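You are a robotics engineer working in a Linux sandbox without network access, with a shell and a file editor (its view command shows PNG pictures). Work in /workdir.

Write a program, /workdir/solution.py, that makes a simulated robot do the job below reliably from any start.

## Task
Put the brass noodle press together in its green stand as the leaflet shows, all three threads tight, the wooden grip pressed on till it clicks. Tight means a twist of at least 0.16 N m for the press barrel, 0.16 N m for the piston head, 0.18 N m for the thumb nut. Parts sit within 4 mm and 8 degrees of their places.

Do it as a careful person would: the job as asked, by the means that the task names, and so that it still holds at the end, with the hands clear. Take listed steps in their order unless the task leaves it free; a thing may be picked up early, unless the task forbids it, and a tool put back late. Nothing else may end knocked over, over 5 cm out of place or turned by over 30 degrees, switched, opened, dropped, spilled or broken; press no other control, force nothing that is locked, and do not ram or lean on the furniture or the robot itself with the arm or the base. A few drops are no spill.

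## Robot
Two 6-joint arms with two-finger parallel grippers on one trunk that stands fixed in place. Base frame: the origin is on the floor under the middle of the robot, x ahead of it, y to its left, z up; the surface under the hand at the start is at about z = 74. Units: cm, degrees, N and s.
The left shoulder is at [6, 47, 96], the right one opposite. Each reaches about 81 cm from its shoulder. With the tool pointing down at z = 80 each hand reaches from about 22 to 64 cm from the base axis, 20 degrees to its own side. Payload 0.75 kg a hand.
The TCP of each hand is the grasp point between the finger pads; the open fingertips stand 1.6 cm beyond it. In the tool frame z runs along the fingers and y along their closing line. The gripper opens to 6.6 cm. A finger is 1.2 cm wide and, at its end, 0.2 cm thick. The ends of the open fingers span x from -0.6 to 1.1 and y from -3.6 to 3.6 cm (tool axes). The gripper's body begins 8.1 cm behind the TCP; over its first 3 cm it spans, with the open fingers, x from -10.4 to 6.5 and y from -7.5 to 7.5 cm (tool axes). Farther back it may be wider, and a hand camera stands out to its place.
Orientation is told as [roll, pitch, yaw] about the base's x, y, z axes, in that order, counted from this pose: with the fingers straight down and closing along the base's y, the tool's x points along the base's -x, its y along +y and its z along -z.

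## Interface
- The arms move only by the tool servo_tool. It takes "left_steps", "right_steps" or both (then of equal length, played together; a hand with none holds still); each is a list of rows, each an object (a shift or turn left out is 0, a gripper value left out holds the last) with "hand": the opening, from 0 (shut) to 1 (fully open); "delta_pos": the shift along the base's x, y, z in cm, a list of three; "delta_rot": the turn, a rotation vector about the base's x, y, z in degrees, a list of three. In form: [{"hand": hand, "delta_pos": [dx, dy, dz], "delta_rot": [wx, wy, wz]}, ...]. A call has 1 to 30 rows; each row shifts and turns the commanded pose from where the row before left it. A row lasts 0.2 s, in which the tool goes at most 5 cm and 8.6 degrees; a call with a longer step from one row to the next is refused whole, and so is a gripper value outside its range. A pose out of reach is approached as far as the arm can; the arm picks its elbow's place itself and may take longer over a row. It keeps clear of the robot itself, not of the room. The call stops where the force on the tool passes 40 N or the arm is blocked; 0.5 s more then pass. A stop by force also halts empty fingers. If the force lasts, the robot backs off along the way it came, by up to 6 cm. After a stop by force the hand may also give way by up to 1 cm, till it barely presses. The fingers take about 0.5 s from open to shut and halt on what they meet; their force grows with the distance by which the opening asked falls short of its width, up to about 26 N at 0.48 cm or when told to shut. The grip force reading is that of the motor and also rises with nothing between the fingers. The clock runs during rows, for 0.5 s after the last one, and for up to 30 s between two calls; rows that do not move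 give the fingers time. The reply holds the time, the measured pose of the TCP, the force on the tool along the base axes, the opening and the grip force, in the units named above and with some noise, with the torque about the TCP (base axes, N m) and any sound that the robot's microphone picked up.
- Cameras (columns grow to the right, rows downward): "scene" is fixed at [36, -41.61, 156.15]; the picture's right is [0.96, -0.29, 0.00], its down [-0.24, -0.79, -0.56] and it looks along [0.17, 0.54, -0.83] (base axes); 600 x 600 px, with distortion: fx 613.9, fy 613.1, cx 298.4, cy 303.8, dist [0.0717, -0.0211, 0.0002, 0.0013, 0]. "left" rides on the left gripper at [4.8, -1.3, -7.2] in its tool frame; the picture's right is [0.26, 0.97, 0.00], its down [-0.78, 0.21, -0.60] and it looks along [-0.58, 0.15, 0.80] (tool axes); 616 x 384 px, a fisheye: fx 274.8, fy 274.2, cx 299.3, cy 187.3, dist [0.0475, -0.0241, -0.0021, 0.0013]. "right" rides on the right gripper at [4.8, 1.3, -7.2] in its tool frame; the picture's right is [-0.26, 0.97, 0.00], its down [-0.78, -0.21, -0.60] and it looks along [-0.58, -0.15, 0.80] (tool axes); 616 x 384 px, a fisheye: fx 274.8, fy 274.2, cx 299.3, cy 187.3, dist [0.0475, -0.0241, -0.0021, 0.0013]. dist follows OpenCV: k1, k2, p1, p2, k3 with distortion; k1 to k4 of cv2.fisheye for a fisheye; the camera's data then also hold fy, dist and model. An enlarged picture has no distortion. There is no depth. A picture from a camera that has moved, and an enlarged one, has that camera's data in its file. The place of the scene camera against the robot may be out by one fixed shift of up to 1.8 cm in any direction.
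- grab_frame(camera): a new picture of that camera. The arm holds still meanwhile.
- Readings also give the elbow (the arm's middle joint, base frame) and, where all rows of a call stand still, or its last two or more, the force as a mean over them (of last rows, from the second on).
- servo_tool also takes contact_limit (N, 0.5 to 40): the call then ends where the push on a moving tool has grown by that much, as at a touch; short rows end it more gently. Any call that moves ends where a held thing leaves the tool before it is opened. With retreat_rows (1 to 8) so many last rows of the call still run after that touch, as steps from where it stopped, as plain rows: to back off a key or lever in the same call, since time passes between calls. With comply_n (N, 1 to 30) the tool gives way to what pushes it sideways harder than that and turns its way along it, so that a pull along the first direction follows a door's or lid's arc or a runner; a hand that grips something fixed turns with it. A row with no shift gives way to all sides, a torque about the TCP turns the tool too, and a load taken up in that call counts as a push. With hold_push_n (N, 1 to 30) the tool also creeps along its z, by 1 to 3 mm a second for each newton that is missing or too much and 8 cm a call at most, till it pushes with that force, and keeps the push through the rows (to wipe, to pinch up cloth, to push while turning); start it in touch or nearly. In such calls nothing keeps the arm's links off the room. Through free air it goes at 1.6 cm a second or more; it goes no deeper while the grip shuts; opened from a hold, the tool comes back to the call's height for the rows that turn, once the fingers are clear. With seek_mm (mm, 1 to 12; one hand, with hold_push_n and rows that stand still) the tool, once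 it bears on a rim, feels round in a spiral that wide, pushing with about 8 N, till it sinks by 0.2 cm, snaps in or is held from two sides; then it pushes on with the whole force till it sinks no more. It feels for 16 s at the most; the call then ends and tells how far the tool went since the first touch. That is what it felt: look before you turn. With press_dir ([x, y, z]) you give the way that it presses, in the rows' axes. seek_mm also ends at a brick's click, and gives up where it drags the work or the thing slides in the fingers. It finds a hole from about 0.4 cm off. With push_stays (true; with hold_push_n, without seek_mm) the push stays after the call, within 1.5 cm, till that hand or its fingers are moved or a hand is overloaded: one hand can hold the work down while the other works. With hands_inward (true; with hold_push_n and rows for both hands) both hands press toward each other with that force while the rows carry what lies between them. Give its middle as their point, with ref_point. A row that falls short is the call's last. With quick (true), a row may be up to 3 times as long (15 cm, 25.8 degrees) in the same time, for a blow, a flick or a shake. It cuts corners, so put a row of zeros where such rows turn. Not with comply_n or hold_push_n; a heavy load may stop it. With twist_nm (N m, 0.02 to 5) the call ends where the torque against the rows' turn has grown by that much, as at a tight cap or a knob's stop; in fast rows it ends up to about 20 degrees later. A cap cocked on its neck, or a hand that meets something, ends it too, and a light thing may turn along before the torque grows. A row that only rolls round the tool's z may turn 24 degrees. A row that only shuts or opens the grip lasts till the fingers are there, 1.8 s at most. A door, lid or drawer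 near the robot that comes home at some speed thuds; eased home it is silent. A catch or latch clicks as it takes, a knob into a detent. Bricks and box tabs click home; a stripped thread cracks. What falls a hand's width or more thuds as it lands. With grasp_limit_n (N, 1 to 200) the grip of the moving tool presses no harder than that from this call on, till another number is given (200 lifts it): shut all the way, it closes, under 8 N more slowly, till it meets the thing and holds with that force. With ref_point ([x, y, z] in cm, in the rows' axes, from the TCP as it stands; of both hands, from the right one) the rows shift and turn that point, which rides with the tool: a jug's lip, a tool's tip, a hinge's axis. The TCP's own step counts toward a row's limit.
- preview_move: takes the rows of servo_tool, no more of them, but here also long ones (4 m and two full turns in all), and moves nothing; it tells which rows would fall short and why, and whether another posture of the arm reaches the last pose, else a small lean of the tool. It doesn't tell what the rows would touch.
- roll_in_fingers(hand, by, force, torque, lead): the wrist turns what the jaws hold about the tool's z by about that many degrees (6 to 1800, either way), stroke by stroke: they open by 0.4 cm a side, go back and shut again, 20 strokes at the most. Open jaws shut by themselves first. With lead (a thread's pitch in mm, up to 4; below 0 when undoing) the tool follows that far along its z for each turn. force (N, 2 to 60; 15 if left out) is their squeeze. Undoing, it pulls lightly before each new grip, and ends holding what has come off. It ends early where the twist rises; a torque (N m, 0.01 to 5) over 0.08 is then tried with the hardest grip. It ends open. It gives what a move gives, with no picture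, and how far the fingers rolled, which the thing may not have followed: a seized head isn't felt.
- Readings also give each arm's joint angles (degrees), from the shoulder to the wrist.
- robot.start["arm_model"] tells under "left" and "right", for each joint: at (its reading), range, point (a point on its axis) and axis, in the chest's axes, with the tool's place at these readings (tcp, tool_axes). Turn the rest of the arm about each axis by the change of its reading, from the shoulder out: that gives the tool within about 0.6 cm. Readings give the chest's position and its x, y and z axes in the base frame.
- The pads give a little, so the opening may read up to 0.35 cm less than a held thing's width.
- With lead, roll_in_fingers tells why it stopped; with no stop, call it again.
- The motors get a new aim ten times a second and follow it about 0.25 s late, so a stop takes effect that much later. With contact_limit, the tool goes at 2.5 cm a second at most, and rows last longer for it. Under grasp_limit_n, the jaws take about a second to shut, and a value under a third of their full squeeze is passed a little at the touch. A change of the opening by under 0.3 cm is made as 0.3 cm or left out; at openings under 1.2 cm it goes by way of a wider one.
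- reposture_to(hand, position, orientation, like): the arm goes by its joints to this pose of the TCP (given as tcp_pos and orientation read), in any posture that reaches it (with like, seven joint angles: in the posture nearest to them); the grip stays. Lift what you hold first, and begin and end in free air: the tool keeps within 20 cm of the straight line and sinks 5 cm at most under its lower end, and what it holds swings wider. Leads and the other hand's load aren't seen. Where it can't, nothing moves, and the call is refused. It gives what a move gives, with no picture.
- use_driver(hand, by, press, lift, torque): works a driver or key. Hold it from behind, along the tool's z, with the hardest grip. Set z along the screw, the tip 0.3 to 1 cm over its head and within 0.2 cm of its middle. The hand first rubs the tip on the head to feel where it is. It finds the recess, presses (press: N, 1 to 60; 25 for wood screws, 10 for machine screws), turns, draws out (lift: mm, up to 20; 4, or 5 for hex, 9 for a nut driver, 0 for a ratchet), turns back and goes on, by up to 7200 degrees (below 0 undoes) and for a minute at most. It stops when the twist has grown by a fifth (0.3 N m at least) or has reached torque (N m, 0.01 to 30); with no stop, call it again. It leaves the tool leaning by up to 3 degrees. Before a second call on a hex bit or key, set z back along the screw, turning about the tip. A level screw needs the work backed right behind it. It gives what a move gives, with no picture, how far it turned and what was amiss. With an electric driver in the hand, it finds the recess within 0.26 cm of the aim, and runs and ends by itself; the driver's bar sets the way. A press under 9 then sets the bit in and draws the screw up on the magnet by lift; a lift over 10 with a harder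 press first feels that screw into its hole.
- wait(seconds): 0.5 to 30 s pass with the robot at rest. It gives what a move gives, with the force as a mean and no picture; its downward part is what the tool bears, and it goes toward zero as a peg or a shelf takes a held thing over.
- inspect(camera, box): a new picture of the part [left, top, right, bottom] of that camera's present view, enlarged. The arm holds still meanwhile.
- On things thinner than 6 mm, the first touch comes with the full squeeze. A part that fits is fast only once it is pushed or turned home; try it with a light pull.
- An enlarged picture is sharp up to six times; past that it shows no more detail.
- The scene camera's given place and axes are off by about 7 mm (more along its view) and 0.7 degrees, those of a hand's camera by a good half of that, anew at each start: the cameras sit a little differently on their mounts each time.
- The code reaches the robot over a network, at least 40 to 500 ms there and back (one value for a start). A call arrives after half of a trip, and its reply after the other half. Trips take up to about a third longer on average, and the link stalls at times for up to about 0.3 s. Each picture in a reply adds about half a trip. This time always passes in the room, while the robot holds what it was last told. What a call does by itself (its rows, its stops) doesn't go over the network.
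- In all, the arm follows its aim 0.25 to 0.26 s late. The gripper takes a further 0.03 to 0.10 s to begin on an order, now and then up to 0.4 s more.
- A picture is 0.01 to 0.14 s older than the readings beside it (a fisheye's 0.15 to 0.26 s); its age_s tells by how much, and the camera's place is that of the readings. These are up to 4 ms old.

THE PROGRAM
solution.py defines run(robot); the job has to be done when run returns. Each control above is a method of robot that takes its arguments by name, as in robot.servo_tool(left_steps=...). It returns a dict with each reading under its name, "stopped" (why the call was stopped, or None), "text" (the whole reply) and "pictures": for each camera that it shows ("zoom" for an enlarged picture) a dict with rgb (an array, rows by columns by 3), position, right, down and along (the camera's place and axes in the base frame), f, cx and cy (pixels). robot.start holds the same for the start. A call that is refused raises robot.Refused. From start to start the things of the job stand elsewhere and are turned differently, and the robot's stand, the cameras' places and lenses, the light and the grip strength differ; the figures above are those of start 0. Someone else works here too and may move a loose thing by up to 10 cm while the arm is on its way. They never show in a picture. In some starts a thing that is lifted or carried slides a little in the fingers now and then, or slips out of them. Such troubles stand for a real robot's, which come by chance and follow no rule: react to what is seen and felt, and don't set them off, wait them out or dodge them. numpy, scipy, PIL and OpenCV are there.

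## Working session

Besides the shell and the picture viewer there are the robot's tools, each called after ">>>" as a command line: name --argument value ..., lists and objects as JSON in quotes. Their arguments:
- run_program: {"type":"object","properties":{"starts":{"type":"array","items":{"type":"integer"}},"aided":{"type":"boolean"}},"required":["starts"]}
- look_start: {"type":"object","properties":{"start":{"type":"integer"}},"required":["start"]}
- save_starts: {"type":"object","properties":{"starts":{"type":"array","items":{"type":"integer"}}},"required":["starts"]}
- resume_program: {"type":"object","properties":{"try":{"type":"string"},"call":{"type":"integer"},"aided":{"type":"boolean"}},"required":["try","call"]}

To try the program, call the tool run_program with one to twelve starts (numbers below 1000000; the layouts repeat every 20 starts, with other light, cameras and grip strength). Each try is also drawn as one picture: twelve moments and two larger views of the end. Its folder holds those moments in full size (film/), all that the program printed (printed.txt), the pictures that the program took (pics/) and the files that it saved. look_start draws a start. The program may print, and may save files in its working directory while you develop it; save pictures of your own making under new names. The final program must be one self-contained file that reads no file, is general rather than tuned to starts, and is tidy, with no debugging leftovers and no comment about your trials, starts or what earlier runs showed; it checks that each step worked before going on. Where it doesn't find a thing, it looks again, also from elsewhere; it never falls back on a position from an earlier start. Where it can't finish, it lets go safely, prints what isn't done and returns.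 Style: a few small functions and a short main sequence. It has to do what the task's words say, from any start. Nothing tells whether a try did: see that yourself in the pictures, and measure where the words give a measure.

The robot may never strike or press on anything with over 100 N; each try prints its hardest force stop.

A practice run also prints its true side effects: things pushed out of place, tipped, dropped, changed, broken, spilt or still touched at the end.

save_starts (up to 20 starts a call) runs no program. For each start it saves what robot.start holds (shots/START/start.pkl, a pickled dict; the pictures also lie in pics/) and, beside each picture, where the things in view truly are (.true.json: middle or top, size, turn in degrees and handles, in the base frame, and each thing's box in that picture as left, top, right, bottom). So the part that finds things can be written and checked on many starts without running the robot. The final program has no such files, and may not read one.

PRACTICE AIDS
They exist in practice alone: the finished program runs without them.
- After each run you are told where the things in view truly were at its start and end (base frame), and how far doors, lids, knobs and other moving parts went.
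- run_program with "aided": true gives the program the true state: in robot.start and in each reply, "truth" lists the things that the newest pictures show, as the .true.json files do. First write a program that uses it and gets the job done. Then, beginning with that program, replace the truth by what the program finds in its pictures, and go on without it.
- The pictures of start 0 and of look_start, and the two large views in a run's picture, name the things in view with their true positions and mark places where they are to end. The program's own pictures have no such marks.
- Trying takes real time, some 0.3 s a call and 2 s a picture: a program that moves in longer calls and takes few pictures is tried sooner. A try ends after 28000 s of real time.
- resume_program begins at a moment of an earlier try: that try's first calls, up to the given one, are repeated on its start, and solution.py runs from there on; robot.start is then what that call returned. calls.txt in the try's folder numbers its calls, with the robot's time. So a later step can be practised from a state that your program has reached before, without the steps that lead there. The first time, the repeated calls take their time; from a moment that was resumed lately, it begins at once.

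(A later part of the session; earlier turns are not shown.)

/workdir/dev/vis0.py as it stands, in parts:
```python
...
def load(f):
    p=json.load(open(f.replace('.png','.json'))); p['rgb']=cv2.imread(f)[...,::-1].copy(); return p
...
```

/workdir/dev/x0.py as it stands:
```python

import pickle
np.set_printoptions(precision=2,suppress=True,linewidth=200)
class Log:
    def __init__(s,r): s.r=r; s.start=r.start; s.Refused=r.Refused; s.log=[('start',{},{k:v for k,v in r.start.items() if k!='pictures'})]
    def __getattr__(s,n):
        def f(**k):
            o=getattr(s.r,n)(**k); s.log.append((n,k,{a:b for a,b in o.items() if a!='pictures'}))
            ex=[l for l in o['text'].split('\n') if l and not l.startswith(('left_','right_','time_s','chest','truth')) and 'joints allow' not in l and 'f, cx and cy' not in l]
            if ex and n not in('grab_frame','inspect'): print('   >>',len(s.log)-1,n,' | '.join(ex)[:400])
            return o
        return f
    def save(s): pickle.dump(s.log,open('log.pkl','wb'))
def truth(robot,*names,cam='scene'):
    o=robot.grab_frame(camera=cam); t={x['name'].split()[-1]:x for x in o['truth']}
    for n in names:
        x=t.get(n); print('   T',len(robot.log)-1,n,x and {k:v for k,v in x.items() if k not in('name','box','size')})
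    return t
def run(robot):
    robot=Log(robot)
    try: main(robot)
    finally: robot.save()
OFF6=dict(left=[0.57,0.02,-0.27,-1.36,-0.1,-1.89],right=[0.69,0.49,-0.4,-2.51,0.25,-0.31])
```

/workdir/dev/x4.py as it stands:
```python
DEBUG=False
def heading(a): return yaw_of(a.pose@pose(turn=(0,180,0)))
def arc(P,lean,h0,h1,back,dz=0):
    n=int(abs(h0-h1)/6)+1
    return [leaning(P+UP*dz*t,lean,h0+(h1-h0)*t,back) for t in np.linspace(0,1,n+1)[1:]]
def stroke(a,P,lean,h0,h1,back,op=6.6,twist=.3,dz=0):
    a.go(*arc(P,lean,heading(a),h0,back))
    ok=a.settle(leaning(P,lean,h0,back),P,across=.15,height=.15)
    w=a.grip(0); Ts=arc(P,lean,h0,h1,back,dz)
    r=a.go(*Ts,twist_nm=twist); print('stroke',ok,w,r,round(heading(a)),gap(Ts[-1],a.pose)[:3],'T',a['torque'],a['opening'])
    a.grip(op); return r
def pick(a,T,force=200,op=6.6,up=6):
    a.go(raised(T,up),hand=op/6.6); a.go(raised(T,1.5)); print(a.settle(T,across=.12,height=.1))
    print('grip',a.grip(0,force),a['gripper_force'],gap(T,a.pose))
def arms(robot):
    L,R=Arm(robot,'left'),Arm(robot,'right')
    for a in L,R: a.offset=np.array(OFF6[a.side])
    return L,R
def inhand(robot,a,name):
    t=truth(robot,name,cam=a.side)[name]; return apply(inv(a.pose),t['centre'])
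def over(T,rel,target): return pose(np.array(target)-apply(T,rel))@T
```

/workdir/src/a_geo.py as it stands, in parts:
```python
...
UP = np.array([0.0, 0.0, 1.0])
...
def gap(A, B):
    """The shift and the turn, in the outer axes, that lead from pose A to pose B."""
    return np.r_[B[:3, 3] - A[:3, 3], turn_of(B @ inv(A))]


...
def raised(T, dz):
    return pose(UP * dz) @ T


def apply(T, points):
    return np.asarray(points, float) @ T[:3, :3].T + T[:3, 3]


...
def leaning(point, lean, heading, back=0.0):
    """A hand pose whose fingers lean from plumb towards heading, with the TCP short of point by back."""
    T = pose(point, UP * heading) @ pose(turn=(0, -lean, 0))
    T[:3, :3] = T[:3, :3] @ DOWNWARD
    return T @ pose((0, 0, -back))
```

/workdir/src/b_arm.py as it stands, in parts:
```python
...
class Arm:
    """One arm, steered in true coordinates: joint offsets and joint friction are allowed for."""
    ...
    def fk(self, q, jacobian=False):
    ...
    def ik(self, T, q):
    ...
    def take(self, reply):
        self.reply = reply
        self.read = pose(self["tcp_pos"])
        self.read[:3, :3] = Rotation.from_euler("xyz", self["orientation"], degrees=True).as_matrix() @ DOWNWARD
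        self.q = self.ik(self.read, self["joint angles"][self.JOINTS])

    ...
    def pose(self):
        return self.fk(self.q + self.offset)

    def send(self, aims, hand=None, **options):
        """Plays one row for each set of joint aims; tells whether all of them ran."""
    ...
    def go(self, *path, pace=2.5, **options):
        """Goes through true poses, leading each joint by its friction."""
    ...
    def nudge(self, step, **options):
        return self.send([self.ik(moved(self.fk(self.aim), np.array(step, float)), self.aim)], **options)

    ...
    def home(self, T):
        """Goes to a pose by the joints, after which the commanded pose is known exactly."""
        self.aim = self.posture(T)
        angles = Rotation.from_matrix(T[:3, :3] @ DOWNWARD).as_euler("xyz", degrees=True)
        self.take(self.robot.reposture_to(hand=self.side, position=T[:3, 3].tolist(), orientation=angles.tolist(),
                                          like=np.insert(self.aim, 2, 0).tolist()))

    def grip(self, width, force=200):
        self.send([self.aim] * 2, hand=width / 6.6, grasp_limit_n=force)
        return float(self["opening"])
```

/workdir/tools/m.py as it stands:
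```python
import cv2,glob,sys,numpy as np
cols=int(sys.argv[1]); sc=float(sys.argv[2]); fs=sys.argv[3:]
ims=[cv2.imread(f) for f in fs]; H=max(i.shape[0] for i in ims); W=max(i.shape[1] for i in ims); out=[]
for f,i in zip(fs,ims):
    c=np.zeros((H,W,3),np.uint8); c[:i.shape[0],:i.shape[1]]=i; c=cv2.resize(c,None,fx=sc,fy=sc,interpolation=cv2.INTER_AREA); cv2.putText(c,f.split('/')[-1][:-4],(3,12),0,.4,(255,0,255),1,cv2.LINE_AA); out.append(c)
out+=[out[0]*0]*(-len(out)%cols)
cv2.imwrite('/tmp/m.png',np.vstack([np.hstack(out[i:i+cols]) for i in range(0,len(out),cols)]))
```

```bash
cd /workdir; cat > dev/x5.py <<'EOF'
DEBUG=False
def reapproach(a,shift):
    T=a.fk(a.aim); T=pose(shift)@T
    out=a.fk(a.aim+[.8,-3,-2.5,0,5.5,0])[:3,3]-a.fk(a.aim)[:3,3]
    side=a.fk(a.aim+[.8,0,0,0,0,0])[:3,3]-a.fk(a.aim)[:3,3]; v=out-side
    aims=[]; q=a.aim
    for d in [out*.5,out,out,v*.8,v*.6,v*.4,v*.25,v*.12,v*.05,v*0]:
        q=a.ik(pose(d)@T,q); aims.append(q)
    a.send(aims)
def settle2(a,T,point,tol=.06):
    carried=inv(T)@pose(point)
    reapproach(a,UP*.3)
    for i in range(5):
        miss=gap(a.pose@carried,T@carried); print('   miss',miss)
        if norm(miss[:2])<tol and abs(miss[2])<.2: return True
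        reapproach(a,miss[:3])
def main(robot):
    L,R=arms(robot)
    R.aim=R.q+R.sag
    R.go(raised(R.pose,4)); R.home(leaning((48,-15,104),43,30)); R.go(leaning((63.1,-24,90),43,55))
    P=np.array([63.1,-24,77.3]); T=leaning(P,43,55,back=.6)
    R.go(raised(T,5),hand=4.5/6.6); R.go(raised(T,.7)); settle2(R,T,P); print(R.grip(0))
    R.go(raised(T,25)); truth(robot,'grip',cam='right')
    P=np.array([51.9,-1.1,96.5+2.4]); T=leaning(P,43,60,back=.6)
    R.go(raised(T,4)); R.go(raised(T,1.5)); t=truth(robot,'grip','crank',cam='right')
    rel=apply(inv(R.pose),[*t['grip']['centre'][:2],t['grip']['foot_top_z'][0]]); print(rel)
    y=np.radians(t['crank']['yaw']); C=np.array([*(np.array(t['crank']['centre'][:2])+5.19*np.array([np.cos(y),np.sin(y)])),96.5+.5]); T=over(T,rel,C); print(C)
    settle2(R,T,C); truth(robot,'grip','crank',cam='right')
    print('CALL',len(robot.log)-1)
    for i in range(22):
        R.nudge([0,0,-.3,0,0,0]); t={x['name'].split()[-1]:x for x in robot.grab_frame(camera='right')['truth']}
        print(i,apply(R.pose,rel),R['force'],t['grip']['centre'],t['grip']['tilt'],t['crank']['centre'],t['crank']['tilt'])
        if 'click' in R.reply['text'] or R.reply['stopped']: break
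EOF
cat src/a_geo.py src/b_arm.py dev/x0.py dev/x4.py dev/x5.py > solution.py; tail -2 runs/024_start6/calls.txt
```

```text
929 1248.3 s servo_tool
930 1248.5 s grab_frame
```

>>> resume_program --try "024_start6" --call 930 --aided true

```text
start 6: the program ran to its end; ended at 1315 s after 63 calls; force stops 0; side effects: press grip is still touched; picture: runs/026_start6/film.png
truly, at the start (base frame, cm): lugged ring middle [48.1, 20.0, 75.6], turned -80.0 degrees; noodle disc middle [48.1, 31.0, 76.0], turned -90.0 degrees; press crank middle [47.1, -13.2, 76.7], turned -78.0 degrees; steel washer middle [47.1, -24.0, 75.8], turned -90.0 degrees; press barrel middle [61.1, 24.0, 79.1], turned -105.0 degrees; piston head middle [62.1, -13.0, 81.3], turned -90.0 degrees; thumb nut middle [55.1, -24.0, 75.8], turned -90.0 degrees; crank grip middle [63.1, -24.0, 77.1], turned -90.0 degrees; press stand middle [51.1, 4.0, 75.9], turned -90.0 degrees; press board middle [57.1, 4.0, 74.9], turned -90.0 degrees
truly, at the end (base frame, cm): lugged ring middle [51.2, 4.0, 77.1], turned -89.0 degrees; press crank middle [51.6, 4.0, 94.7], turned -78.0 degrees; steel washer middle [51.5, 4.0, 94.5], turned -25.0 degrees; press barrel middle [51.3, 4.0, 81.1], turned -176.0 degrees; piston head middle [51.5, 4.0, 89.2], turned -68.0 degrees; thumb nut middle [51.6, 4.0, 95.6], turned -151.0 degrees; crank grip middle [52.7, -1.1, 96.0], turned -75.0 degrees; press stand middle [51.1, 4.0, 75.9], turned -90.0 degrees; press board middle [57.1, 4.0, 74.9], turned -90.0 degrees; noodle press leaflet middle [84.6, 5.4, 87.3], turned -90.0 degrees; yellow napkin middle [52.6, 56.5, 75.6], its own corners [[56.7, 60.0, 74.1], [61.0, 49.7, 75.0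], [53.3, 43.6, 74.1], [39.4, 67.2, 74.1]], 34% lying open
iss [-0.04  0.03 -0.03  0.09 -1.18 -0.24]
1.99
   T 11 grip {'centre': [63.0, -23.9, 101.0], 'yaw': -79.0, 'tilt': 1, 'foot_top_z': [98.7, 103.2]}
   T 14 grip {'centre': [51.9, -0.8, 100.1], 'yaw': -73.0, 'tilt': 1, 'foot_top_z': [97.8, 102.4]}
   T 14 crank {'centre': [51.1, 4.0, 94.7], 'yaw': -81.0, 'tilt': 0, 'foot_top_z': [92.8, 96.5]}
[1.63 0.09 2.62]
[51.91 -1.13 97.  ]
   miss [ 0.   -0.38 -0.92  0.07 -0.18 -0.03]
   miss [ 0.03  0.15 -0.09 -0.09 -0.1  -0.14]
   miss [ 0.09 -0.1   0.05 -0.06 -0.03 -0.18]
   miss [-0.05 -0.01  0.01 -0.1  -0.09 -0.14]
   T 19 grip {'centre': [52.0, -1.1, 99.3], 'yaw': -73.0, 'tilt': 0, 'foot_top_z': [97.0, 101.6]}
   T 19 crank {'centre': [51.1, 4.0, 94.7], 'yaw': -81.0, 'tilt': 0, 'foot_top_z': [92.8, 96.5]}
CALL 19
0 [52.   -1.07 96.73] [0.6 2.1 3.6] [52.0, -1.1, 99.0] 0 [51.1, 4.0, 94.7] 0
1 [51.97 -1.14 96.2 ] [3.3 3.4 3.5] [52.0, -1.1, 98.6] 0 [51.1, 4.0, 94.7] 0
2 [52.   -1.13 96.11] [2.1 2.5 5.9] [52.0, -1.1, 98.5] 0 [51.1, 4.0, 94.7] 0
3 [52.05 -1.11 95.91] [2.5 1.9 6.5] [52.0, -1.2, 98.1] 0 [51.1, 3.9, 94.7] 0
4 [52.01 -1.16 95.51] [2.4 2.  5.1] [52.0, -1.2, 97.9] 0 [51.1, 3.9, 94.7] 0
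5 [52.03 -1.14 95.14] [-1.2  0.6  4.2] [52.0, -1.2, 97.5] 0 [51.1, 3.9, 94.7] 0
6 [52.03 -1.15 94.93] [2.9 2.5 4.2] [52.0, -1.2, 97.3] 0 [51.1, 3.9, 94.7] 0
7 [51.96 -1.17 94.49] [2.8 3.  3.8] [52.0, -1.2, 96.9] 0 [51.1, 3.9, 94.7] 0
8 [51.98 -1.15 94.39] [2.2 3.2 5.7] [52.0, -1.2, 96.8] 0 [51.1, 3.9, 94.7] 0
9 [51.98 -1.15 94.03] [1.6 2.5 4. ] [52.0, -1.2, 96.4] 0 [51.1, 3.9, 94.7] 0
10 [51.95 -1.19 93.68] [1.9 2.2 5.2] [52.0, -1.2, 96.1] 0 [51.1, 3.9, 94.7] 0
11 [52.01 -1.13 93.57] [2.2 4.  5.5] [52.0, -1.2, 96.0] 1 [51.1, 3.9, 94.7] 0
12 [52.11 -1.11 93.57] [3.3 3.2 9. ] [52.1, -1.2, 96.0] 1 [51.2, 4.0, 94.7] 0
13 [52.24 -1.07 93.6 ] [4.8 3.6 8.9] [52.2, -1.1, 96.0] 1 [51.3, 4.0, 94.7] 0
14 [52.36 -1.04 93.59] [ 6.1  3.8 10.4] [52.3, -1.1, 96.0] 2 [51.3, 4.0, 94.7] 1
15 [52.35 -1.04 93.58] [ 0.8 -0.1 10.9] [52.3, -1.1, 96.0] 2 [51.3, 4.0, 94.7] 1
16 [52.45 -1.01 93.56] [ 3.7  3.8 13.4] [52.4, -1.1, 96.0] 2 [51.4, 4.0, 94.7] 1
17 [52.5  -1.02 93.54] [ 3.4  2.4 14.7] [52.4, -1.1, 96.0] 2 [51.4, 4.0, 94.7] 1
18 [52.58 -1.01 93.53] [ 4.1  1.3 15.1] [52.5, -1.1, 96.0] 2 [51.5, 4.0, 94.7] 1
19 [52.67 -1.   93.53] [ 4.4  2.9 15.5] [52.6, -1.1, 96.0] 2 [51.5, 4.0, 94.7] 1
20 [52.69 -0.98 93.53] [ 2.3  1.6 15.7] [52.6, -1.1, 96.0] 1 [51.5, 4.0, 94.7] 1
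21 [52.79 -0.93 93.52] [ 1.2  0.6 16.6] [52.7, -1.1, 96.0] 1 [51.6, 4.0, 94.7] 1
```

```bash
cd /workdir; cat runs/026_start6/printed.txt
```

```text
   miss [ 0.59 -0.22  0.31  0.04 -1.16 -0.19]
   miss [ 0.04 -0.09 -0.01  0.04 -1.23 -0.21]
   miss [-0.04  0.03 -0.03  0.09 -1.18 -0.24]
1.99
   T 11 grip {'centre': [63.0, -23.9, 101.0], 'yaw': -79.0, 'tilt': 1, 'foot_top_z': [98.7, 103.2]}
   T 14 grip {'centre': [51.9, -0.8, 100.1], 'yaw': -73.0, 'tilt': 1, 'foot_top_z': [97.8, 102.4]}
   T 14 crank {'centre': [51.1, 4.0, 94.7], 'yaw': -81.0, 'tilt': 0, 'foot_top_z': [92.8, 96.5]}
[1.63 0.09 2.62]
[51.91 -1.13 97.  ]
   miss [ 0.   -0.38 -0.92  0.07 -0.18 -0.03]
   miss [ 0.03  0.15 -0.09 -0.09 -0.1  -0.14]
   miss [ 0.09 -0.1   0.05 -0.06 -0.03 -0.18]
   miss [-0.05 -0.01  0.01 -0.1  -0.09 -0.14]
   T 19 grip {'centre': [52.0, -1.1, 99.3], 'yaw': -73.0, 'tilt': 0, 'foot_top_z': [97.0, 101.6]}
   T 19 crank {'centre': [51.1, 4.0, 94.7], 'yaw': -81.0, 'tilt': 0, 'foot_top_z': [92.8, 96.5]}
CALL 19
0 [52.   -1.07 96.73] [0.6 2.1 3.6] [52.0, -1.1, 99.0] 0 [51.1, 4.0, 94.7] 0
1 [51.97 -1.14 96.2 ] [3.3 3.4 3.5] [52.0, -1.1, 98.6] 0 [51.1, 4.0, 94.7] 0
2 [52.   -1.13 96.11] [2.1 2.5 5.9] [52.0, -1.1, 98.5] 0 [51.1, 4.0, 94.7] 0
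3 [52.05 -1.11 95.91] [2.5 1.9 6.5] [52.0, -1.2, 98.1] 0 [51.1, 3.9, 94.7] 0
4 [52.01 -1.16 95.51] [2.4 2.  5.1] [52.0, -1.2, 97.9] 0 [51.1, 3.9, 94.7] 0
5 [52.03 -1.14 95.14] [-1.2  0.6  4.2] [52.0, -1.2, 97.5] 0 [51.1, 3.9, 94.7] 0
6 [52.03 -1.15 94.93] [2.9 2.5 4.2] [52.0, -1.2, 97.3] 0 [51.1, 3.9, 94.7] 0
7 [51.96 -1.17 94.49] [2.8 3.  3.8] [52.0, -1.2, 96.9] 0 [51.1, 3.9, 94.7] 0
8 [51.98 -1.15 94.39] [2.2 3.2 5.7] [52.0, -1.2, 96.8] 0 [51.1, 3.9, 94.7] 0
9 [51.98 -1.15 94.03] [1.6 2.5 4. ] [52.0, -1.2, 96.4] 0 [51.1, 3.9, 94.7] 0
10 [51.95 -1.19 93.68] [1.9 2.2 5.2] [52.0, -1.2, 96.1] 0 [51.1, 3.9, 94.7] 0
11 [52.01 -1.13 93.57] [2.2 4.  5.5] [52.0, -1.2, 96.0] 1 [51.1, 3.9, 94.7] 0
12 [52.11 -1.11 93.57] [3.3 3.2 9. ] [52.1, -1.2, 96.0] 1 [51.2, 4.0, 94.7] 0
13 [52.24 -1.07 93.6 ] [4.8 3.6 8.9] [52.2, -1.1, 96.0] 1 [51.3, 4.0, 94.7] 0
14 [52.36 -1.04 93.59] [ 6.1  3.8 10.4] [52.3, -1.1, 96.0] 2 [51.3, 4.0, 94.7] 1
15 [52.35 -1.04 93.58] [ 0.8 -0.1 10.9] [52.3, -1.1, 96.0] 2 [51.3, 4.0, 94.7] 1
16 [52.45 -1.01 93.56] [ 3.7  3.8 13.4] [52.4, -1.1, 96.0] 2 [51.4, 4.0, 94.7] 1
17 [52.5  -1.02 93.54] [ 3.4  2.4 14.7] [52.4, -1.1, 96.0] 2 [51.4, 4.0, 94.7] 1
18 [52.58 -1.01 93.53] [ 4.1  1.3 15.1] [52.5, -1.1, 96.0] 2 [51.5, 4.0, 94.7] 1
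19 [52.67 -1.   93.53] [ 4.4  2.9 15.5] [52.6, -1.1, 96.0] 2 [51.5, 4.0, 94.7] 1
20 [52.69 -0.98 93.53] [ 2.3  1.6 15.7] [52.6, -1.1, 96.0] 1 [51.5, 4.0, 94.7] 1
21 [52.79 -0.93 93.52] [ 1.2  0.6 16.6] [52.7, -1.1, 96.0] 1 [51.6, 4.0, 94.7] 1
```

```bash
cd /workdir; cat > dev/x5.py <<'EOF'
DEBUG=False
def main(robot):
    L,R=arms(robot)
    rel=np.array([1.63,0.09,2.62]); P0=np.array([51.97,-1.15,93.6])
    R.aim=R.q+R.sag
    for i in range(30):
        m=P0-apply(R.pose,rel)
        R.nudge([*(m[:2]*.8),-.4,0,0,0]); t={x['name'].split()[-1]:x for x in robot.grab_frame(camera='right')['truth']}
        print(i,apply(R.pose,rel),R['force'],t['grip']['centre'],t['grip']['foot_top_z'],t['grip']['tilt'],t['crank']['centre'],t['crank']['tilt'])
        if 'click' in R.reply['text'] or R.reply['stopped']: break
    robot.inspect(camera='right',box=[200,0,400,200])
EOF
cat src/a_geo.py src/b_arm.py dev/x0.py dev/x4.py dev/x5.py > solution.py; tail -2 runs/026_start6/calls.txt; ls runs/026_start6/pics | tail -4
```

```text
992 1314.3 s servo_tool
993 1314.5 s grab_frame
1069_right.json
1069_right.png
1071_right.json
1071_right.png
```

>>> resume_program --try "026_start6" --call 975 --aided true

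```text
start 6: the program ran to its end; ended at 1336 s after 51 calls; force stops 1, the hardest at 44 N; side effects: press crank is still touched; press grip is still touched; picture: runs/027_start6/film.png
truly, at the start (base frame, cm): lugged ring middle [48.1, 20.0, 75.6], turned -80.0 degrees; noodle disc middle [48.1, 31.0, 76.0], turned -90.0 degrees; press crank middle [47.1, -13.2, 76.7], turned -78.0 degrees; steel washer middle [47.1, -24.0, 75.8], turned -90.0 degrees; press barrel middle [61.1, 24.0, 79.1], turned -105.0 degrees; piston head middle [62.1, -13.0, 81.3], turned -90.0 degrees; thumb nut middle [55.1, -24.0, 75.8], turned -90.0 degrees; crank grip middle [63.1, -24.0, 77.1], turned -90.0 degrees; press stand middle [51.1, 4.0, 75.9], turned -90.0 degrees; press board middle [57.1, 4.0, 74.9], turned -90.0 degrees
truly, at the end (base frame, cm): lugged ring middle [51.1, 4.0, 77.1], turned -92.0 degrees; press crank middle [51.4, 4.2, 94.7], turned -81.0 degrees; steel washer middle [51.3, 4.2, 94.5], turned -29.0 degrees; press barrel middle [51.2, 4.1, 81.1], turned -179.0 degrees; piston head middle [51.3, 4.2, 89.2], turned -71.0 degrees; thumb nut middle [51.4, 4.2, 95.5], turned -154.0 degrees; crank grip middle [52.2, -0.9, 96.0], turned -86.0 degrees; press stand middle [51.1, 4.0, 75.9], turned -90.0 degrees; press board middle [57.1, 4.0, 74.9], turned -90.0 degrees; noodle press leaflet middle [84.6, 5.4, 87.3], turned -90.0 degrees; yellow napkin middle [52.6, 56.5, 75.6], its own corners [[56.7, 60.0, 74.1], [61.0, 49.7, 75.0], [53.3, 43.6, 74.1], [39.4, 67.2, 74.1]], 34% lying open
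.12 93.54] [ 7.3  5.6 11.3] [52.1, -1.2, 96.0] [93.6, 98.3] 2 [51.1, 3.9, 94.7] 0
2 [52.16 -1.11 93.53] [ 6.4  3.6 13.1] [52.1, -1.2, 95.9] [93.6, 98.3] 3 [51.1, 3.9, 94.7] 0
3 [52.14 -1.13 93.52] [ 8.2  6.6 12.8] [52.0, -1.2, 95.9] [93.6, 98.3] 3 [51.1, 3.9, 94.7] 0
4 [52.16 -1.12 93.5 ] [ 7.2  4.9 15.1] [52.1, -1.2, 95.9] [93.6, 98.3] 3 [51.1, 3.9, 94.7] 0
5 [52.1  -1.18 93.49] [ 7.8  5.2 15.8] [52.0, -1.3, 95.9] [93.6, 98.3] 3 [51.1, 3.8, 94.7] 0
6 [52.14 -1.13 93.49] [ 7.   5.4 17.1] [52.0, -1.3, 95.9] [93.6, 98.3] 3 [51.1, 3.9, 94.7] 0
   >> 15 servo_tool heard: snap
7 [52.1  -1.14 93.4 ] [ 7.9  5.3 18.9] [52.0, -1.3, 95.9] [93.5, 98.2] 2 [51.1, 3.8, 94.7] 0
8 [52.13 -1.11 93.39] [ 8.2  6.6 20.4] [52.0, -1.3, 95.9] [93.5, 98.2] 2 [51.1, 3.9, 94.7] 0
9 [52.16 -1.06 93.39] [ 8.7  5.6 21.6] [52.0, -1.3, 95.9] [93.6, 98.2] 2 [51.1, 3.9, 94.7] 0
10 [52.18 -1.02 93.39] [ 9.1  5.9 22.8] [52.0, -1.2, 95.9] [93.6, 98.2] 2 [51.1, 3.9, 94.7] 0
11 [52.17 -1.02 93.38] [11.2  6.4 24.1] [52.0, -1.3, 95.9] [93.6, 98.2] 2 [51.1, 3.9, 94.7] 0
12 [52.13 -1.08 93.38] [10.6  7.6 26. ] [51.9, -1.3, 95.8] [93.5, 98.2] 2 [51.0, 3.8, 94.7] 1
13 [52.15 -1.04 93.38] [12.5  7.5 27.2] [51.9, -1.3, 95.8] [93.5, 98.2] 2 [51.1, 3.8, 94.7] 1
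14 [52.15 -1.08 93.35] [14.2  8.9 28. ] [51.9, -1.4, 95.8] [93.5, 98.2] 2 [51.0, 3.8, 94.7] 1
15 [52.14 -1.08 93.34] [13.7  8.2 29.1] [51.8, -1.4, 95.8] [93.5, 98.2] 2 [50.9, 3.7, 94.7] 1
16 [51.76 -1.39 91.86] [12.3  7.5 24.5] [51.6, -1.5, 95.8] [93.5, 98.1] 1 [50.9, 3.7, 94.7] 1
17 [51.76 -1.37 91.86] [ 1.4 -1.7 27.2] [51.6, -1.5, 95.8] [93.5, 98.1] 1 [50.9, 3.7, 94.7] 1
18 [51.93 -1.23 91.87] [-10.2 -10.8  28. ] [51.8, -1.3, 95.8] [93.6, 98.1] 1 [51.0, 3.8, 94.7] 1
19 [51.97 -1.13 91.86] [-11.1 -12.   29.6] [51.8, -1.2, 95.8] [93.6, 98.1] 0 [51.1, 3.9, 94.7] 0
20 [52.02 -1.09 91.86] [-13.5 -14.   33.2] [51.9, -1.2, 95.9] [93.6, 98.1] 0 [51.1, 4.0, 94.7] 0
21 [52.16 -1.03 91.88] [-12.5 -13.8  34.8] [52.0, -1.1, 95.9] [93.6, 98.1] 0 [51.3, 4.0, 94.7] 1
22 [52.32 -0.95 91.85] [-1.6 -5.8 37.7] [52.2, -1.1, 95.9] [93.6, 98.2] 1 [51.4, 4.1, 94.7] 1
23 [52.46 -0.89 91.84] [ 3.9 -3.3 38.7] [52.3, -1.1, 95.9] [93.6, 98.2] 1 [51.5, 4.1, 94.7] 1
   >> 49 servo_tool stops so far: 1, the hardest at 44 N | stopped in row 1 (right hand): the force on the tool passed its limit at 44 N (the readings are from after the stop); the commanded pose is now the measured one
24 [52.24 -0.88 91.91] [-7.5 -6.7  1.8] [52.2, -0.9, 96.0] [93.7, 98.2] 1 [51.4, 4.2, 94.7] 1
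```

```bash
cd /workdir; cat runs/027_start6/printed.txt; ls runs/027_start6/pics | sort -n | tail -4
```

```text
0 [52.22 -1.09 93.58] [ 5.5  5.5 10.1] [52.2, -1.2, 96.0] [93.7, 98.3] 2 [51.2, 4.0, 94.7] 0
1 [52.15 -1.12 93.54] [ 7.3  5.6 11.3] [52.1, -1.2, 96.0] [93.6, 98.3] 2 [51.1, 3.9, 94.7] 0
2 [52.16 -1.11 93.53] [ 6.4  3.6 13.1] [52.1, -1.2, 95.9] [93.6, 98.3] 3 [51.1, 3.9, 94.7] 0
3 [52.14 -1.13 93.52] [ 8.2  6.6 12.8] [52.0, -1.2, 95.9] [93.6, 98.3] 3 [51.1, 3.9, 94.7] 0
4 [52.16 -1.12 93.5 ] [ 7.2  4.9 15.1] [52.1, -1.2, 95.9] [93.6, 98.3] 3 [51.1, 3.9, 94.7] 0
5 [52.1  -1.18 93.49] [ 7.8  5.2 15.8] [52.0, -1.3, 95.9] [93.6, 98.3] 3 [51.1, 3.8, 94.7] 0
6 [52.14 -1.13 93.49] [ 7.   5.4 17.1] [52.0, -1.3, 95.9] [93.6, 98.3] 3 [51.1, 3.9, 94.7] 0
   >> 15 servo_tool heard: snap
7 [52.1  -1.14 93.4 ] [ 7.9  5.3 18.9] [52.0, -1.3, 95.9] [93.5, 98.2] 2 [51.1, 3.8, 94.7] 0
8 [52.13 -1.11 93.39] [ 8.2  6.6 20.4] [52.0, -1.3, 95.9] [93.5, 98.2] 2 [51.1, 3.9, 94.7] 0
9 [52.16 -1.06 93.39] [ 8.7  5.6 21.6] [52.0, -1.3, 95.9] [93.6, 98.2] 2 [51.1, 3.9, 94.7] 0
10 [52.18 -1.02 93.39] [ 9.1  5.9 22.8] [52.0, -1.2, 95.9] [93.6, 98.2] 2 [51.1, 3.9, 94.7] 0
11 [52.17 -1.02 93.38] [11.2  6.4 24.1] [52.0, -1.3, 95.9] [93.6, 98.2] 2 [51.1, 3.9, 94.7] 0
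12 [52.13 -1.08 93.38] [10.6  7.6 26. ] [51.9, -1.3, 95.8] [93.5, 98.2] 2 [51.0, 3.8, 94.7] 1
13 [52.15 -1.04 93.38] [12.5  7.5 27.2] [51.9, -1.3, 95.8] [93.5, 98.2] 2 [51.1, 3.8, 94.7] 1
14 [52.15 -1.08 93.35] [14.2  8.9 28. ] [51.9, -1.4, 95.8] [93.5, 98.2] 2 [51.0, 3.8, 94.7] 1
15 [52.14 -1.08 93.34] [13.7  8.2 29.1] [51.8, -1.4, 95.8] [93.5, 98.2] 2 [50.9, 3.7, 94.7] 1
16 [51.76 -1.39 91.86] [12.3  7.5 24.5] [51.6, -1.5, 95.8] [93.5, 98.1] 1 [50.9, 3.7, 94.7] 1
17 [51.76 -1.37 91.86] [ 1.4 -1.7 27.2] [51.6, -1.5, 95.8] [93.5, 98.1] 1 [50.9, 3.7, 94.7] 1
18 [51.93 -1.23 91.87] [-10.2 -10.8  28. ] [51.8, -1.3, 95.8] [93.6, 98.1] 1 [51.0, 3.8, 94.7] 1
19 [51.97 -1.13 91.86] [-11.1 -12.   29.6] [51.8, -1.2, 95.8] [93.6, 98.1] 0 [51.1, 3.9, 94.7] 0
20 [52.02 -1.09 91.86] [-13.5 -14.   33.2] [51.9, -1.2, 95.9] [93.6, 98.1] 0 [51.1, 4.0, 94.7] 0
21 [52.16 -1.03 91.88] [-12.5 -13.8  34.8] [52.0, -1.1, 95.9] [93.6, 98.1] 0 [51.3, 4.0, 94.7] 1
22 [52.32 -0.95 91.85] [-1.6 -5.8 37.7] [52.2, -1.1, 95.9] [93.6, 98.2] 1 [51.4, 4.1, 94.7] 1
23 [52.46 -0.89 91.84] [ 3.9 -3.3 38.7] [52.3, -1.1, 95.9] [93.6, 98.2] 1 [51.5, 4.1, 94.7] 1
   >> 49 servo_tool stops so far: 1, the hardest at 44 N | stopped in row 1 (right hand): the force on the tool passed its limit at 44 N (the readings are from after the stop); the commanded pose is now the measured one
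24 [52.24 -0.88 91.91] [-7.5 -6.7  1.8] [52.2, -0.9, 96.0] [93.7, 98.2] 1 [51.4, 4.2, 94.7] 1
1105_right.json
1105_right.png
1106_zoom.json
1106_zoom.png
```

```bash
cd /workdir; ls shots/0 shots/0/pics; python3 tools/m.py 5 0.6 $(for i in $(seq 0 19); do ls shots/$i/pics/*scene.png; done)
```

```text
shots/0:
pics
start.pkl

shots/0/pics:
000_left.json
000_left.png
000_left.true.json
000_right.json
000_right.png
000_right.true.json
000_scene.json
000_scene.png
000_scene.true.json
```

View /tmp/m.png

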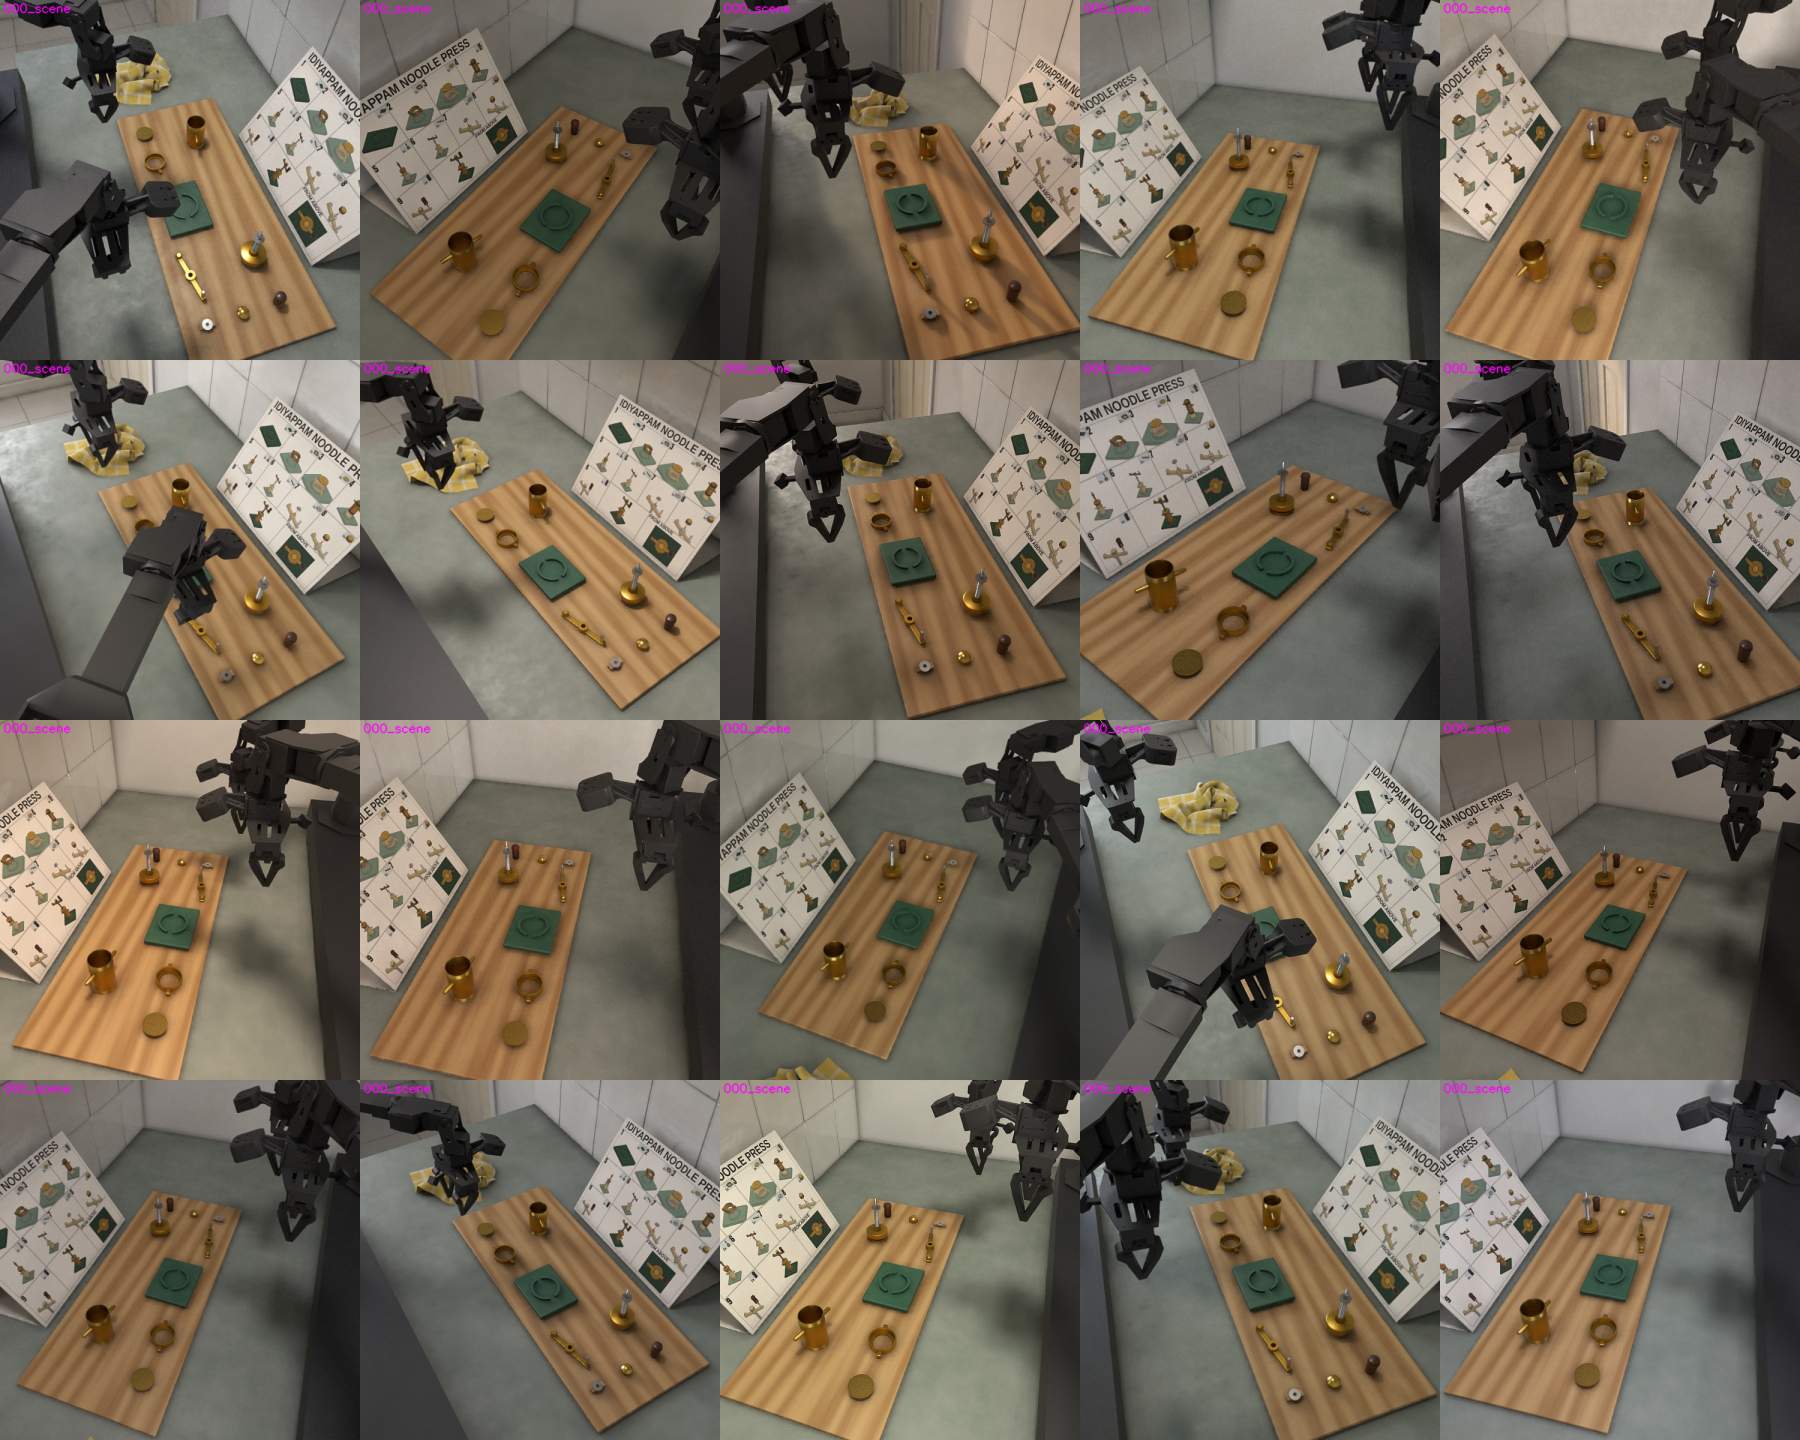

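```bash
cd /workdir; cat > /tmp/a.py <<'EOF'
import pickle,sys,numpy as np,types
exec(open('src/a_geo.py').read()+open('src/b_arm.py').read())
np.set_printoptions(precision=2,suppress=True,linewidth=200)
for run,side in(('024_start6','right'),('016_start6','right'),('015_start6','left')):
  log=pickle.load(open(f'runs/{run}/log.pkl','rb'))
  a=Arm(types.SimpleNamespace(start=log[0][2]),side)
  idx=[i for i,(n,k,o) in enumerate(log) if o.get('stopped')]
  for j in idx[:2]:
    for i in range(j-2,min(j+4,len(log))):
        n,k,o=log[i]
        if n=='servo_tool' and side+'_steps' in k:
            a.take(o); r=k[side+'_steps']; print(run,i,len(r),np.sum([x['delta_pos'] for x in r],0),r[0].get('hand'),'->',a.read[:3,3],a.q,a['force'],a['torque'],o['stopped'])
print(log[idx[0]][2]['text'] if idx else '')
print({k:v for k,v in log[0][2].items() if k not in('truth','text')})
EOF
python3 /tmp/a.py; python3 - <<'EOF'
import json,pickle,numpy as np
for i in range(20):
    t=json.load(open(f'/workdir/shots/{i}/pics/000_scene.true.json')); s=pickle.load(open(f'/workdir/shots/{i}/start.pkl','rb'))
    t=t if isinstance(t,list) else t['things']
    print(i,[(x['name'].split()[-1],x['centre']) for x in t if x['name'].split()[-1] in('stand','napkin','nut')],s['chest position'],s['arm_model']['left']['point'][1],s['left_tcp_pos'],s['right_tcp_pos'])
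EOF
```

```text
024_start6 140 1 [ 0.02 -0.15 -0.53] None -> [51.19  3.31 97.11] [ 39.62  49.98  39.14  34.89  60.39 -50.75] [17.6 14.9  2.1] [-0.17  0.11  0.  ] None
024_start6 141 2 [0. 0. 0.] 0.0 -> [51.19  3.28 97.11] [ 39.57  49.99  39.11  34.98  60.51 -50.83] [3.7 4.3 0.1] [ 0.11 -0.03 -0.18] None
024_start6 142 12 [-0.96  0.83 -2.23] None -> [50.77  3.63 96.32] [ 55.73  49.97  39.11 -29.36  59.95  50.53] [10.4 18.   4.4] [-0.15  0.1  -0.24] stopped in row 12 (right hand): the torque grew by the amount asked; the commanded pose is now the measured one
024_start6 143 2 [0. 0. 0.] 0.6060606060606061 -> [50.67  3.5  96.17] [ 55.72  49.93  39.24 -29.13  60.39  50.55] [ -8.7 -12.4  -3.4] [ 0.15 -0.12 -0.02] None
016_start6 193 1 [-0.03  0.1   0.24] None -> [51.61  3.75 85.96] [ 39.69  56.9   47.17  41.31  48.79 -62.74] [18.1 15.7 -4.2] [-0.15  0.16  0.03] None
016_start6 194 2 [0. 0. 0.] 0.0 -> [51.45  3.65 86.01] [ 39.68  56.47  47.87  41.47  48.82 -62.99] [-9.3 -7.1  0.4] [ 0.14 -0.26 -0.03] None
016_start6 195 13 [-1.04  0.36 -2.22] None -> [51.15  3.41 85.71] [ 46.95  47.89  64.73   9.97  24.23 -10.5 ] [1.2 2.1 1. ] [ 0.02 -0.14 -0.1 ] stopped in row 8 (right hand): the torque grew by the amount asked; the commanded pose is now the measured one
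016_start6 196 2 [0. 0. 0.] 1.0 -> [51.2   3.4  85.72] [ 46.94  47.9   64.73   9.81  24.12 -10.58] [ 1.9  2.2 -0.4] [-0.05  0.14  0.03] None

{'stopped': None, 'time_s': 287.4, 'left_tcp_pos': [51.71, 4.86, 85.82], 'left_orientation': [-2.5, -36.7, -91.1], 'left_force': [-14.6, 7.9, 0.6], 'left_torque': [-0.11, -0.11, -0.01], 'left_opening': 6.59, 'left_gripper_force': 0.0, 'left_joint angles': [32.9, 50.7, 0.0, 55.9, 37.5, 60.4, -74.4], 'left_elbow': [28.69, 32.28, 110.39], 'right_tcp_pos': [24.53, -31.69, 95.04], 'right_orientation': [1.9, -0.2, 37.9], 'right_force': [-0.7, -1.1, -0.6], 'right_torque': [0.0, 0.01, -0.02], 'right_opening': 6.59, 'right_gripper_force': 0.1, 'right_joint angles': [38.0, -18.4, 0.0, 130.6, 2.0, 67.6, -0.7], 'right_elbow': [2.99, -49.41, 126.29], 'chest position': [0.0, -0.0, 95.99], 'chest axes': [[1.0, 0.0, 0.0], [0.0, 1.0, 0.0], [0.0, 0.0, 1.0]], 'taken': '', 'arm_model': {'left': {'at': [50.03, 6.59, 0.0, 78.2, 0.01, 96.43, 49.81], 'range': [[-175.0, 175.0], [-104.0, 70.0], [0.0, 0.0], [2.0, 178.0], [-175.0, 175.0], [-105.0, 126.0], [-175.0, 175.0]], 'point': [[6.0, 47.0, -4.8], [6.0, 47.0, 0.0], [6.0, 47.0, 0.0], [12.01, 39.83, 29.12], [24.81, 24.57, 30.94], [31.2, 16.93, 31.85], [31.06, 17.1, 21.37]], 'axis': [[0.0, 0.0, -1.0], [0.7664, 0.6424, 0.0], [0.0, 0.0, 0.0], [0.7664, 0.6424, 0.0], [-0.6397, 0.7632, -0.0909], [0.7664, 0.6424, -0.0002], [0.0137, -0.0161, 0.9998]], 'slides': [False, False, False, False, False, False, False], 'tcp': [30.94, 17.25, 11.88], 'tool_axes': [[-0.9999, 0.0029, 0.013], [0.0031, 0.9999, 0.016], [-0.0129, 0.0161, -0.9998]]}, 'right': {'at': [-40.41, -16.88, 0.0, 109.52, -0.03, 88.47, -40.29], 'range': [[-175.0, 175.0], [-104.0, 70.0], [0.0, 0.0], [2.0, 178.0], [-175.0, 175.0], [-105.0, 126.0], [-175.0, 175.0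]], 'point': [[6.0, -47.0, -4.81], [6.0, -47.0, 0.0], [6.0, -47.0, 0.0], [3.7, -45.05, 30.44], [18.92, -58.0, 29.52], [26.52, -64.47, 29.06], [26.36, -64.35, 18.58]], 'axis': [[0.0, 0.0, 1.0], [0.6483, 0.7614, 0.0], [0.0, 0.0, 0.0], [0.6483, 0.7614, 0.0], [0.7606, -0.6476, -0.046], [0.6482, 0.7614, -0.0006], [-0.0151, 0.0121, -0.9998]], 'slides': [False, False, False, False, False, False, False], 'tcp': [26.23, -64.23, 9.09], 'tool_axes': [[-0.9999, 0.0029, 0.0143], [0.003, 0.9999, 0.012], [-0.0143, 0.0121, -0.9998]]}}}
0 [('nut', [55.1, -24.0, 75.8]), ('stand', [51.1, 4.0, 75.9])] [-0.01, 0.0, 95.99] [6.0, 47.0, 0.0] [37.59, 18.14, 101.12] [32.73, -13.14, 99.21]
1 [('nut', [55.1, -24.0, 75.8]), ('stand', [51.1, 4.0, 75.9])] [-0.01, -0.01, 96.0] [6.0, 47.0, 0.0] [26.32, 12.12, 106.85] [32.4, -14.14, 102.69]
2 [('nut', [55.1, -24.0, 75.8]), ('stand', [51.1, 4.0, 75.9])] [-0.02, -0.0, 95.99] [6.0, 47.0, 0.0] [27.22, 10.0, 106.78] [33.78, -10.03, 103.74]
3 [('nut', [55.1, -24.0, 75.8]), ('stand', [51.1, 4.0, 75.9])] [-0.0, -0.01, 96.0] [6.0, 47.0, 0.0] [27.04, 10.34, 107.31] [31.68, -15.72, 103.19]
4 [('nut', [55.1, -24.0, 75.8]), ('stand', [51.1, 4.0, 75.9])] [0.02, -0.0, 96.0] [6.0, 47.0, 0.0] [32.94, 12.83, 101.22] [33.54, -11.0, 100.12]
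5 [('nut', [55.1, -24.0, 75.8]), ('stand', [51.1, 4.0, 75.9]), ('napkin', [52.6, 56.5, 75.6])] [-0.0, 0.0, 96.01] [6.0, 47.0, 0.0] [40.11, 23.19, 102.47] [39.48, -13.09, 95.93]
6 [('nut', [55.1, -24.0, 75.8]), ('stand', [51.1, 4.0, 75.9])] [0.0, -0.0, 95.99] [6.0, 47.0, 0.0] [30.94, 17.24, 107.88] [26.22, -64.24, 105.08]
7 [('nut', [55.1, -24.0, 75.8]), ('stand', [51.1, 4.0, 75.9])] [-0.0, 0.0, 95.99] [6.0, 47.0, 0.0] [32.92, 12.84, 103.62] [33.91, -9.48, 102.93]
8 [('nut', [55.1, -24.0, 75.8]), ('stand', [51.1, 4.0, 75.9])] [0.0, 0.02, 96.01] [6.0, 47.0, 0.0] [27.15, 10.17, 106.66] [32.62, -13.51, 104.04]
9 [('nut', [55.1, -24.0, 75.8]), ('stand', [51.1, 4.0, 75.9])] [-0.01, 0.0, 96.0] [6.0, 47.0, 0.0] [30.41, 18.21, 107.34] [34.02, -9.21, 103.2]
10 [('nut', [55.1, -24.0, 75.8]), ('stand', [51.1, 4.0, 75.9])] [0.01, -0.01, 95.99] [6.0, 47.0, 0.0] [32.93, 12.7, 101.92] [38.67, -15.4, 96.02]
11 [('nut', [55.1, -24.0, 75.8]), ('stand', [51.1, 4.0, 75.9])] [-0.0, -0.02, 95.98] [6.0, 47.0, 0.0] [31.04, 17.01, 105.84] [26.35, -64.23, 107.7]
12 [('nut', [55.1, -24.0, 75.8]), ('stand', [51.1, 4.0, 75.9])] [-0.0, 0.0, 95.99] [6.0, 47.0, 0.0] [26.39, 11.99, 108.09] [32.81, -12.88, 100.6]
13 [('nut', [55.1, -24.0, 75.8]), ('stand', [51.1, 4.0, 75.9])] [-0.01, -0.01, 96.0] [6.0, 47.0, 0.0] [30.62, 17.87, 108.84] [37.74, -17.74, 98.87]
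14 [('nut', [55.1, -24.0, 75.8]), ('stand', [51.1, 4.0, 75.9])] [0.0, -0.0, 95.99] [6.0, 47.0, 0.0] [26.75, 11.25, 106.83] [26.84, -10.73, 107.28]
15 [('nut', [55.1, -24.0, 75.8]), ('stand', [51.1, 4.0, 75.9])] [0.01, 0.01, 96.01] [6.0, 47.0, 0.0] [27.24, 9.92, 107.5] [32.75, -13.18, 104.38]
16 [('nut', [55.1, -24.0, 75.8]), ('stand', [51.1, 4.0, 75.9])] [-0.01, 0.02, 95.99] [6.0, 47.0, 0.0] [37.27, 18.99, 100.67] [26.22, -64.25, 106.91]
17 [('nut', [55.1, -24.0, 75.8]), ('stand', [51.1, 4.0, 75.9])] [-0.01, -0.01, 96.01] [6.0, 47.0, 0.0] [26.66, 11.32, 108.12] [37.98, -17.24, 99.18]
18 [('nut', [55.1, -24.0, 75.8]), ('stand', [51.1, 4.0, 75.9])] [0.01, 0.02, 96.02] [6.0, 47.0, 0.0] [37.28, 18.76, 100.13] [26.96, -10.45, 106.54]
19 [('nut', [55.1, -24.0, 75.8]), ('stand', [51.1, 4.0, 75.9])] [0.01, 0.0, 96.01] [6.0, 47.0, 0.0] [27.01, 10.5, 106.21] [26.12, -64.13, 97.71]
```

```bash
cd /workdir; python3 tools/m.py 3 0.9 $(for i in 0 1 2; do ls shots/$i/pics/*left.png; done) $(for i in 0 1 2; do ls shots/$i/pics/*right.png; done)
```

```text
(no output)
```

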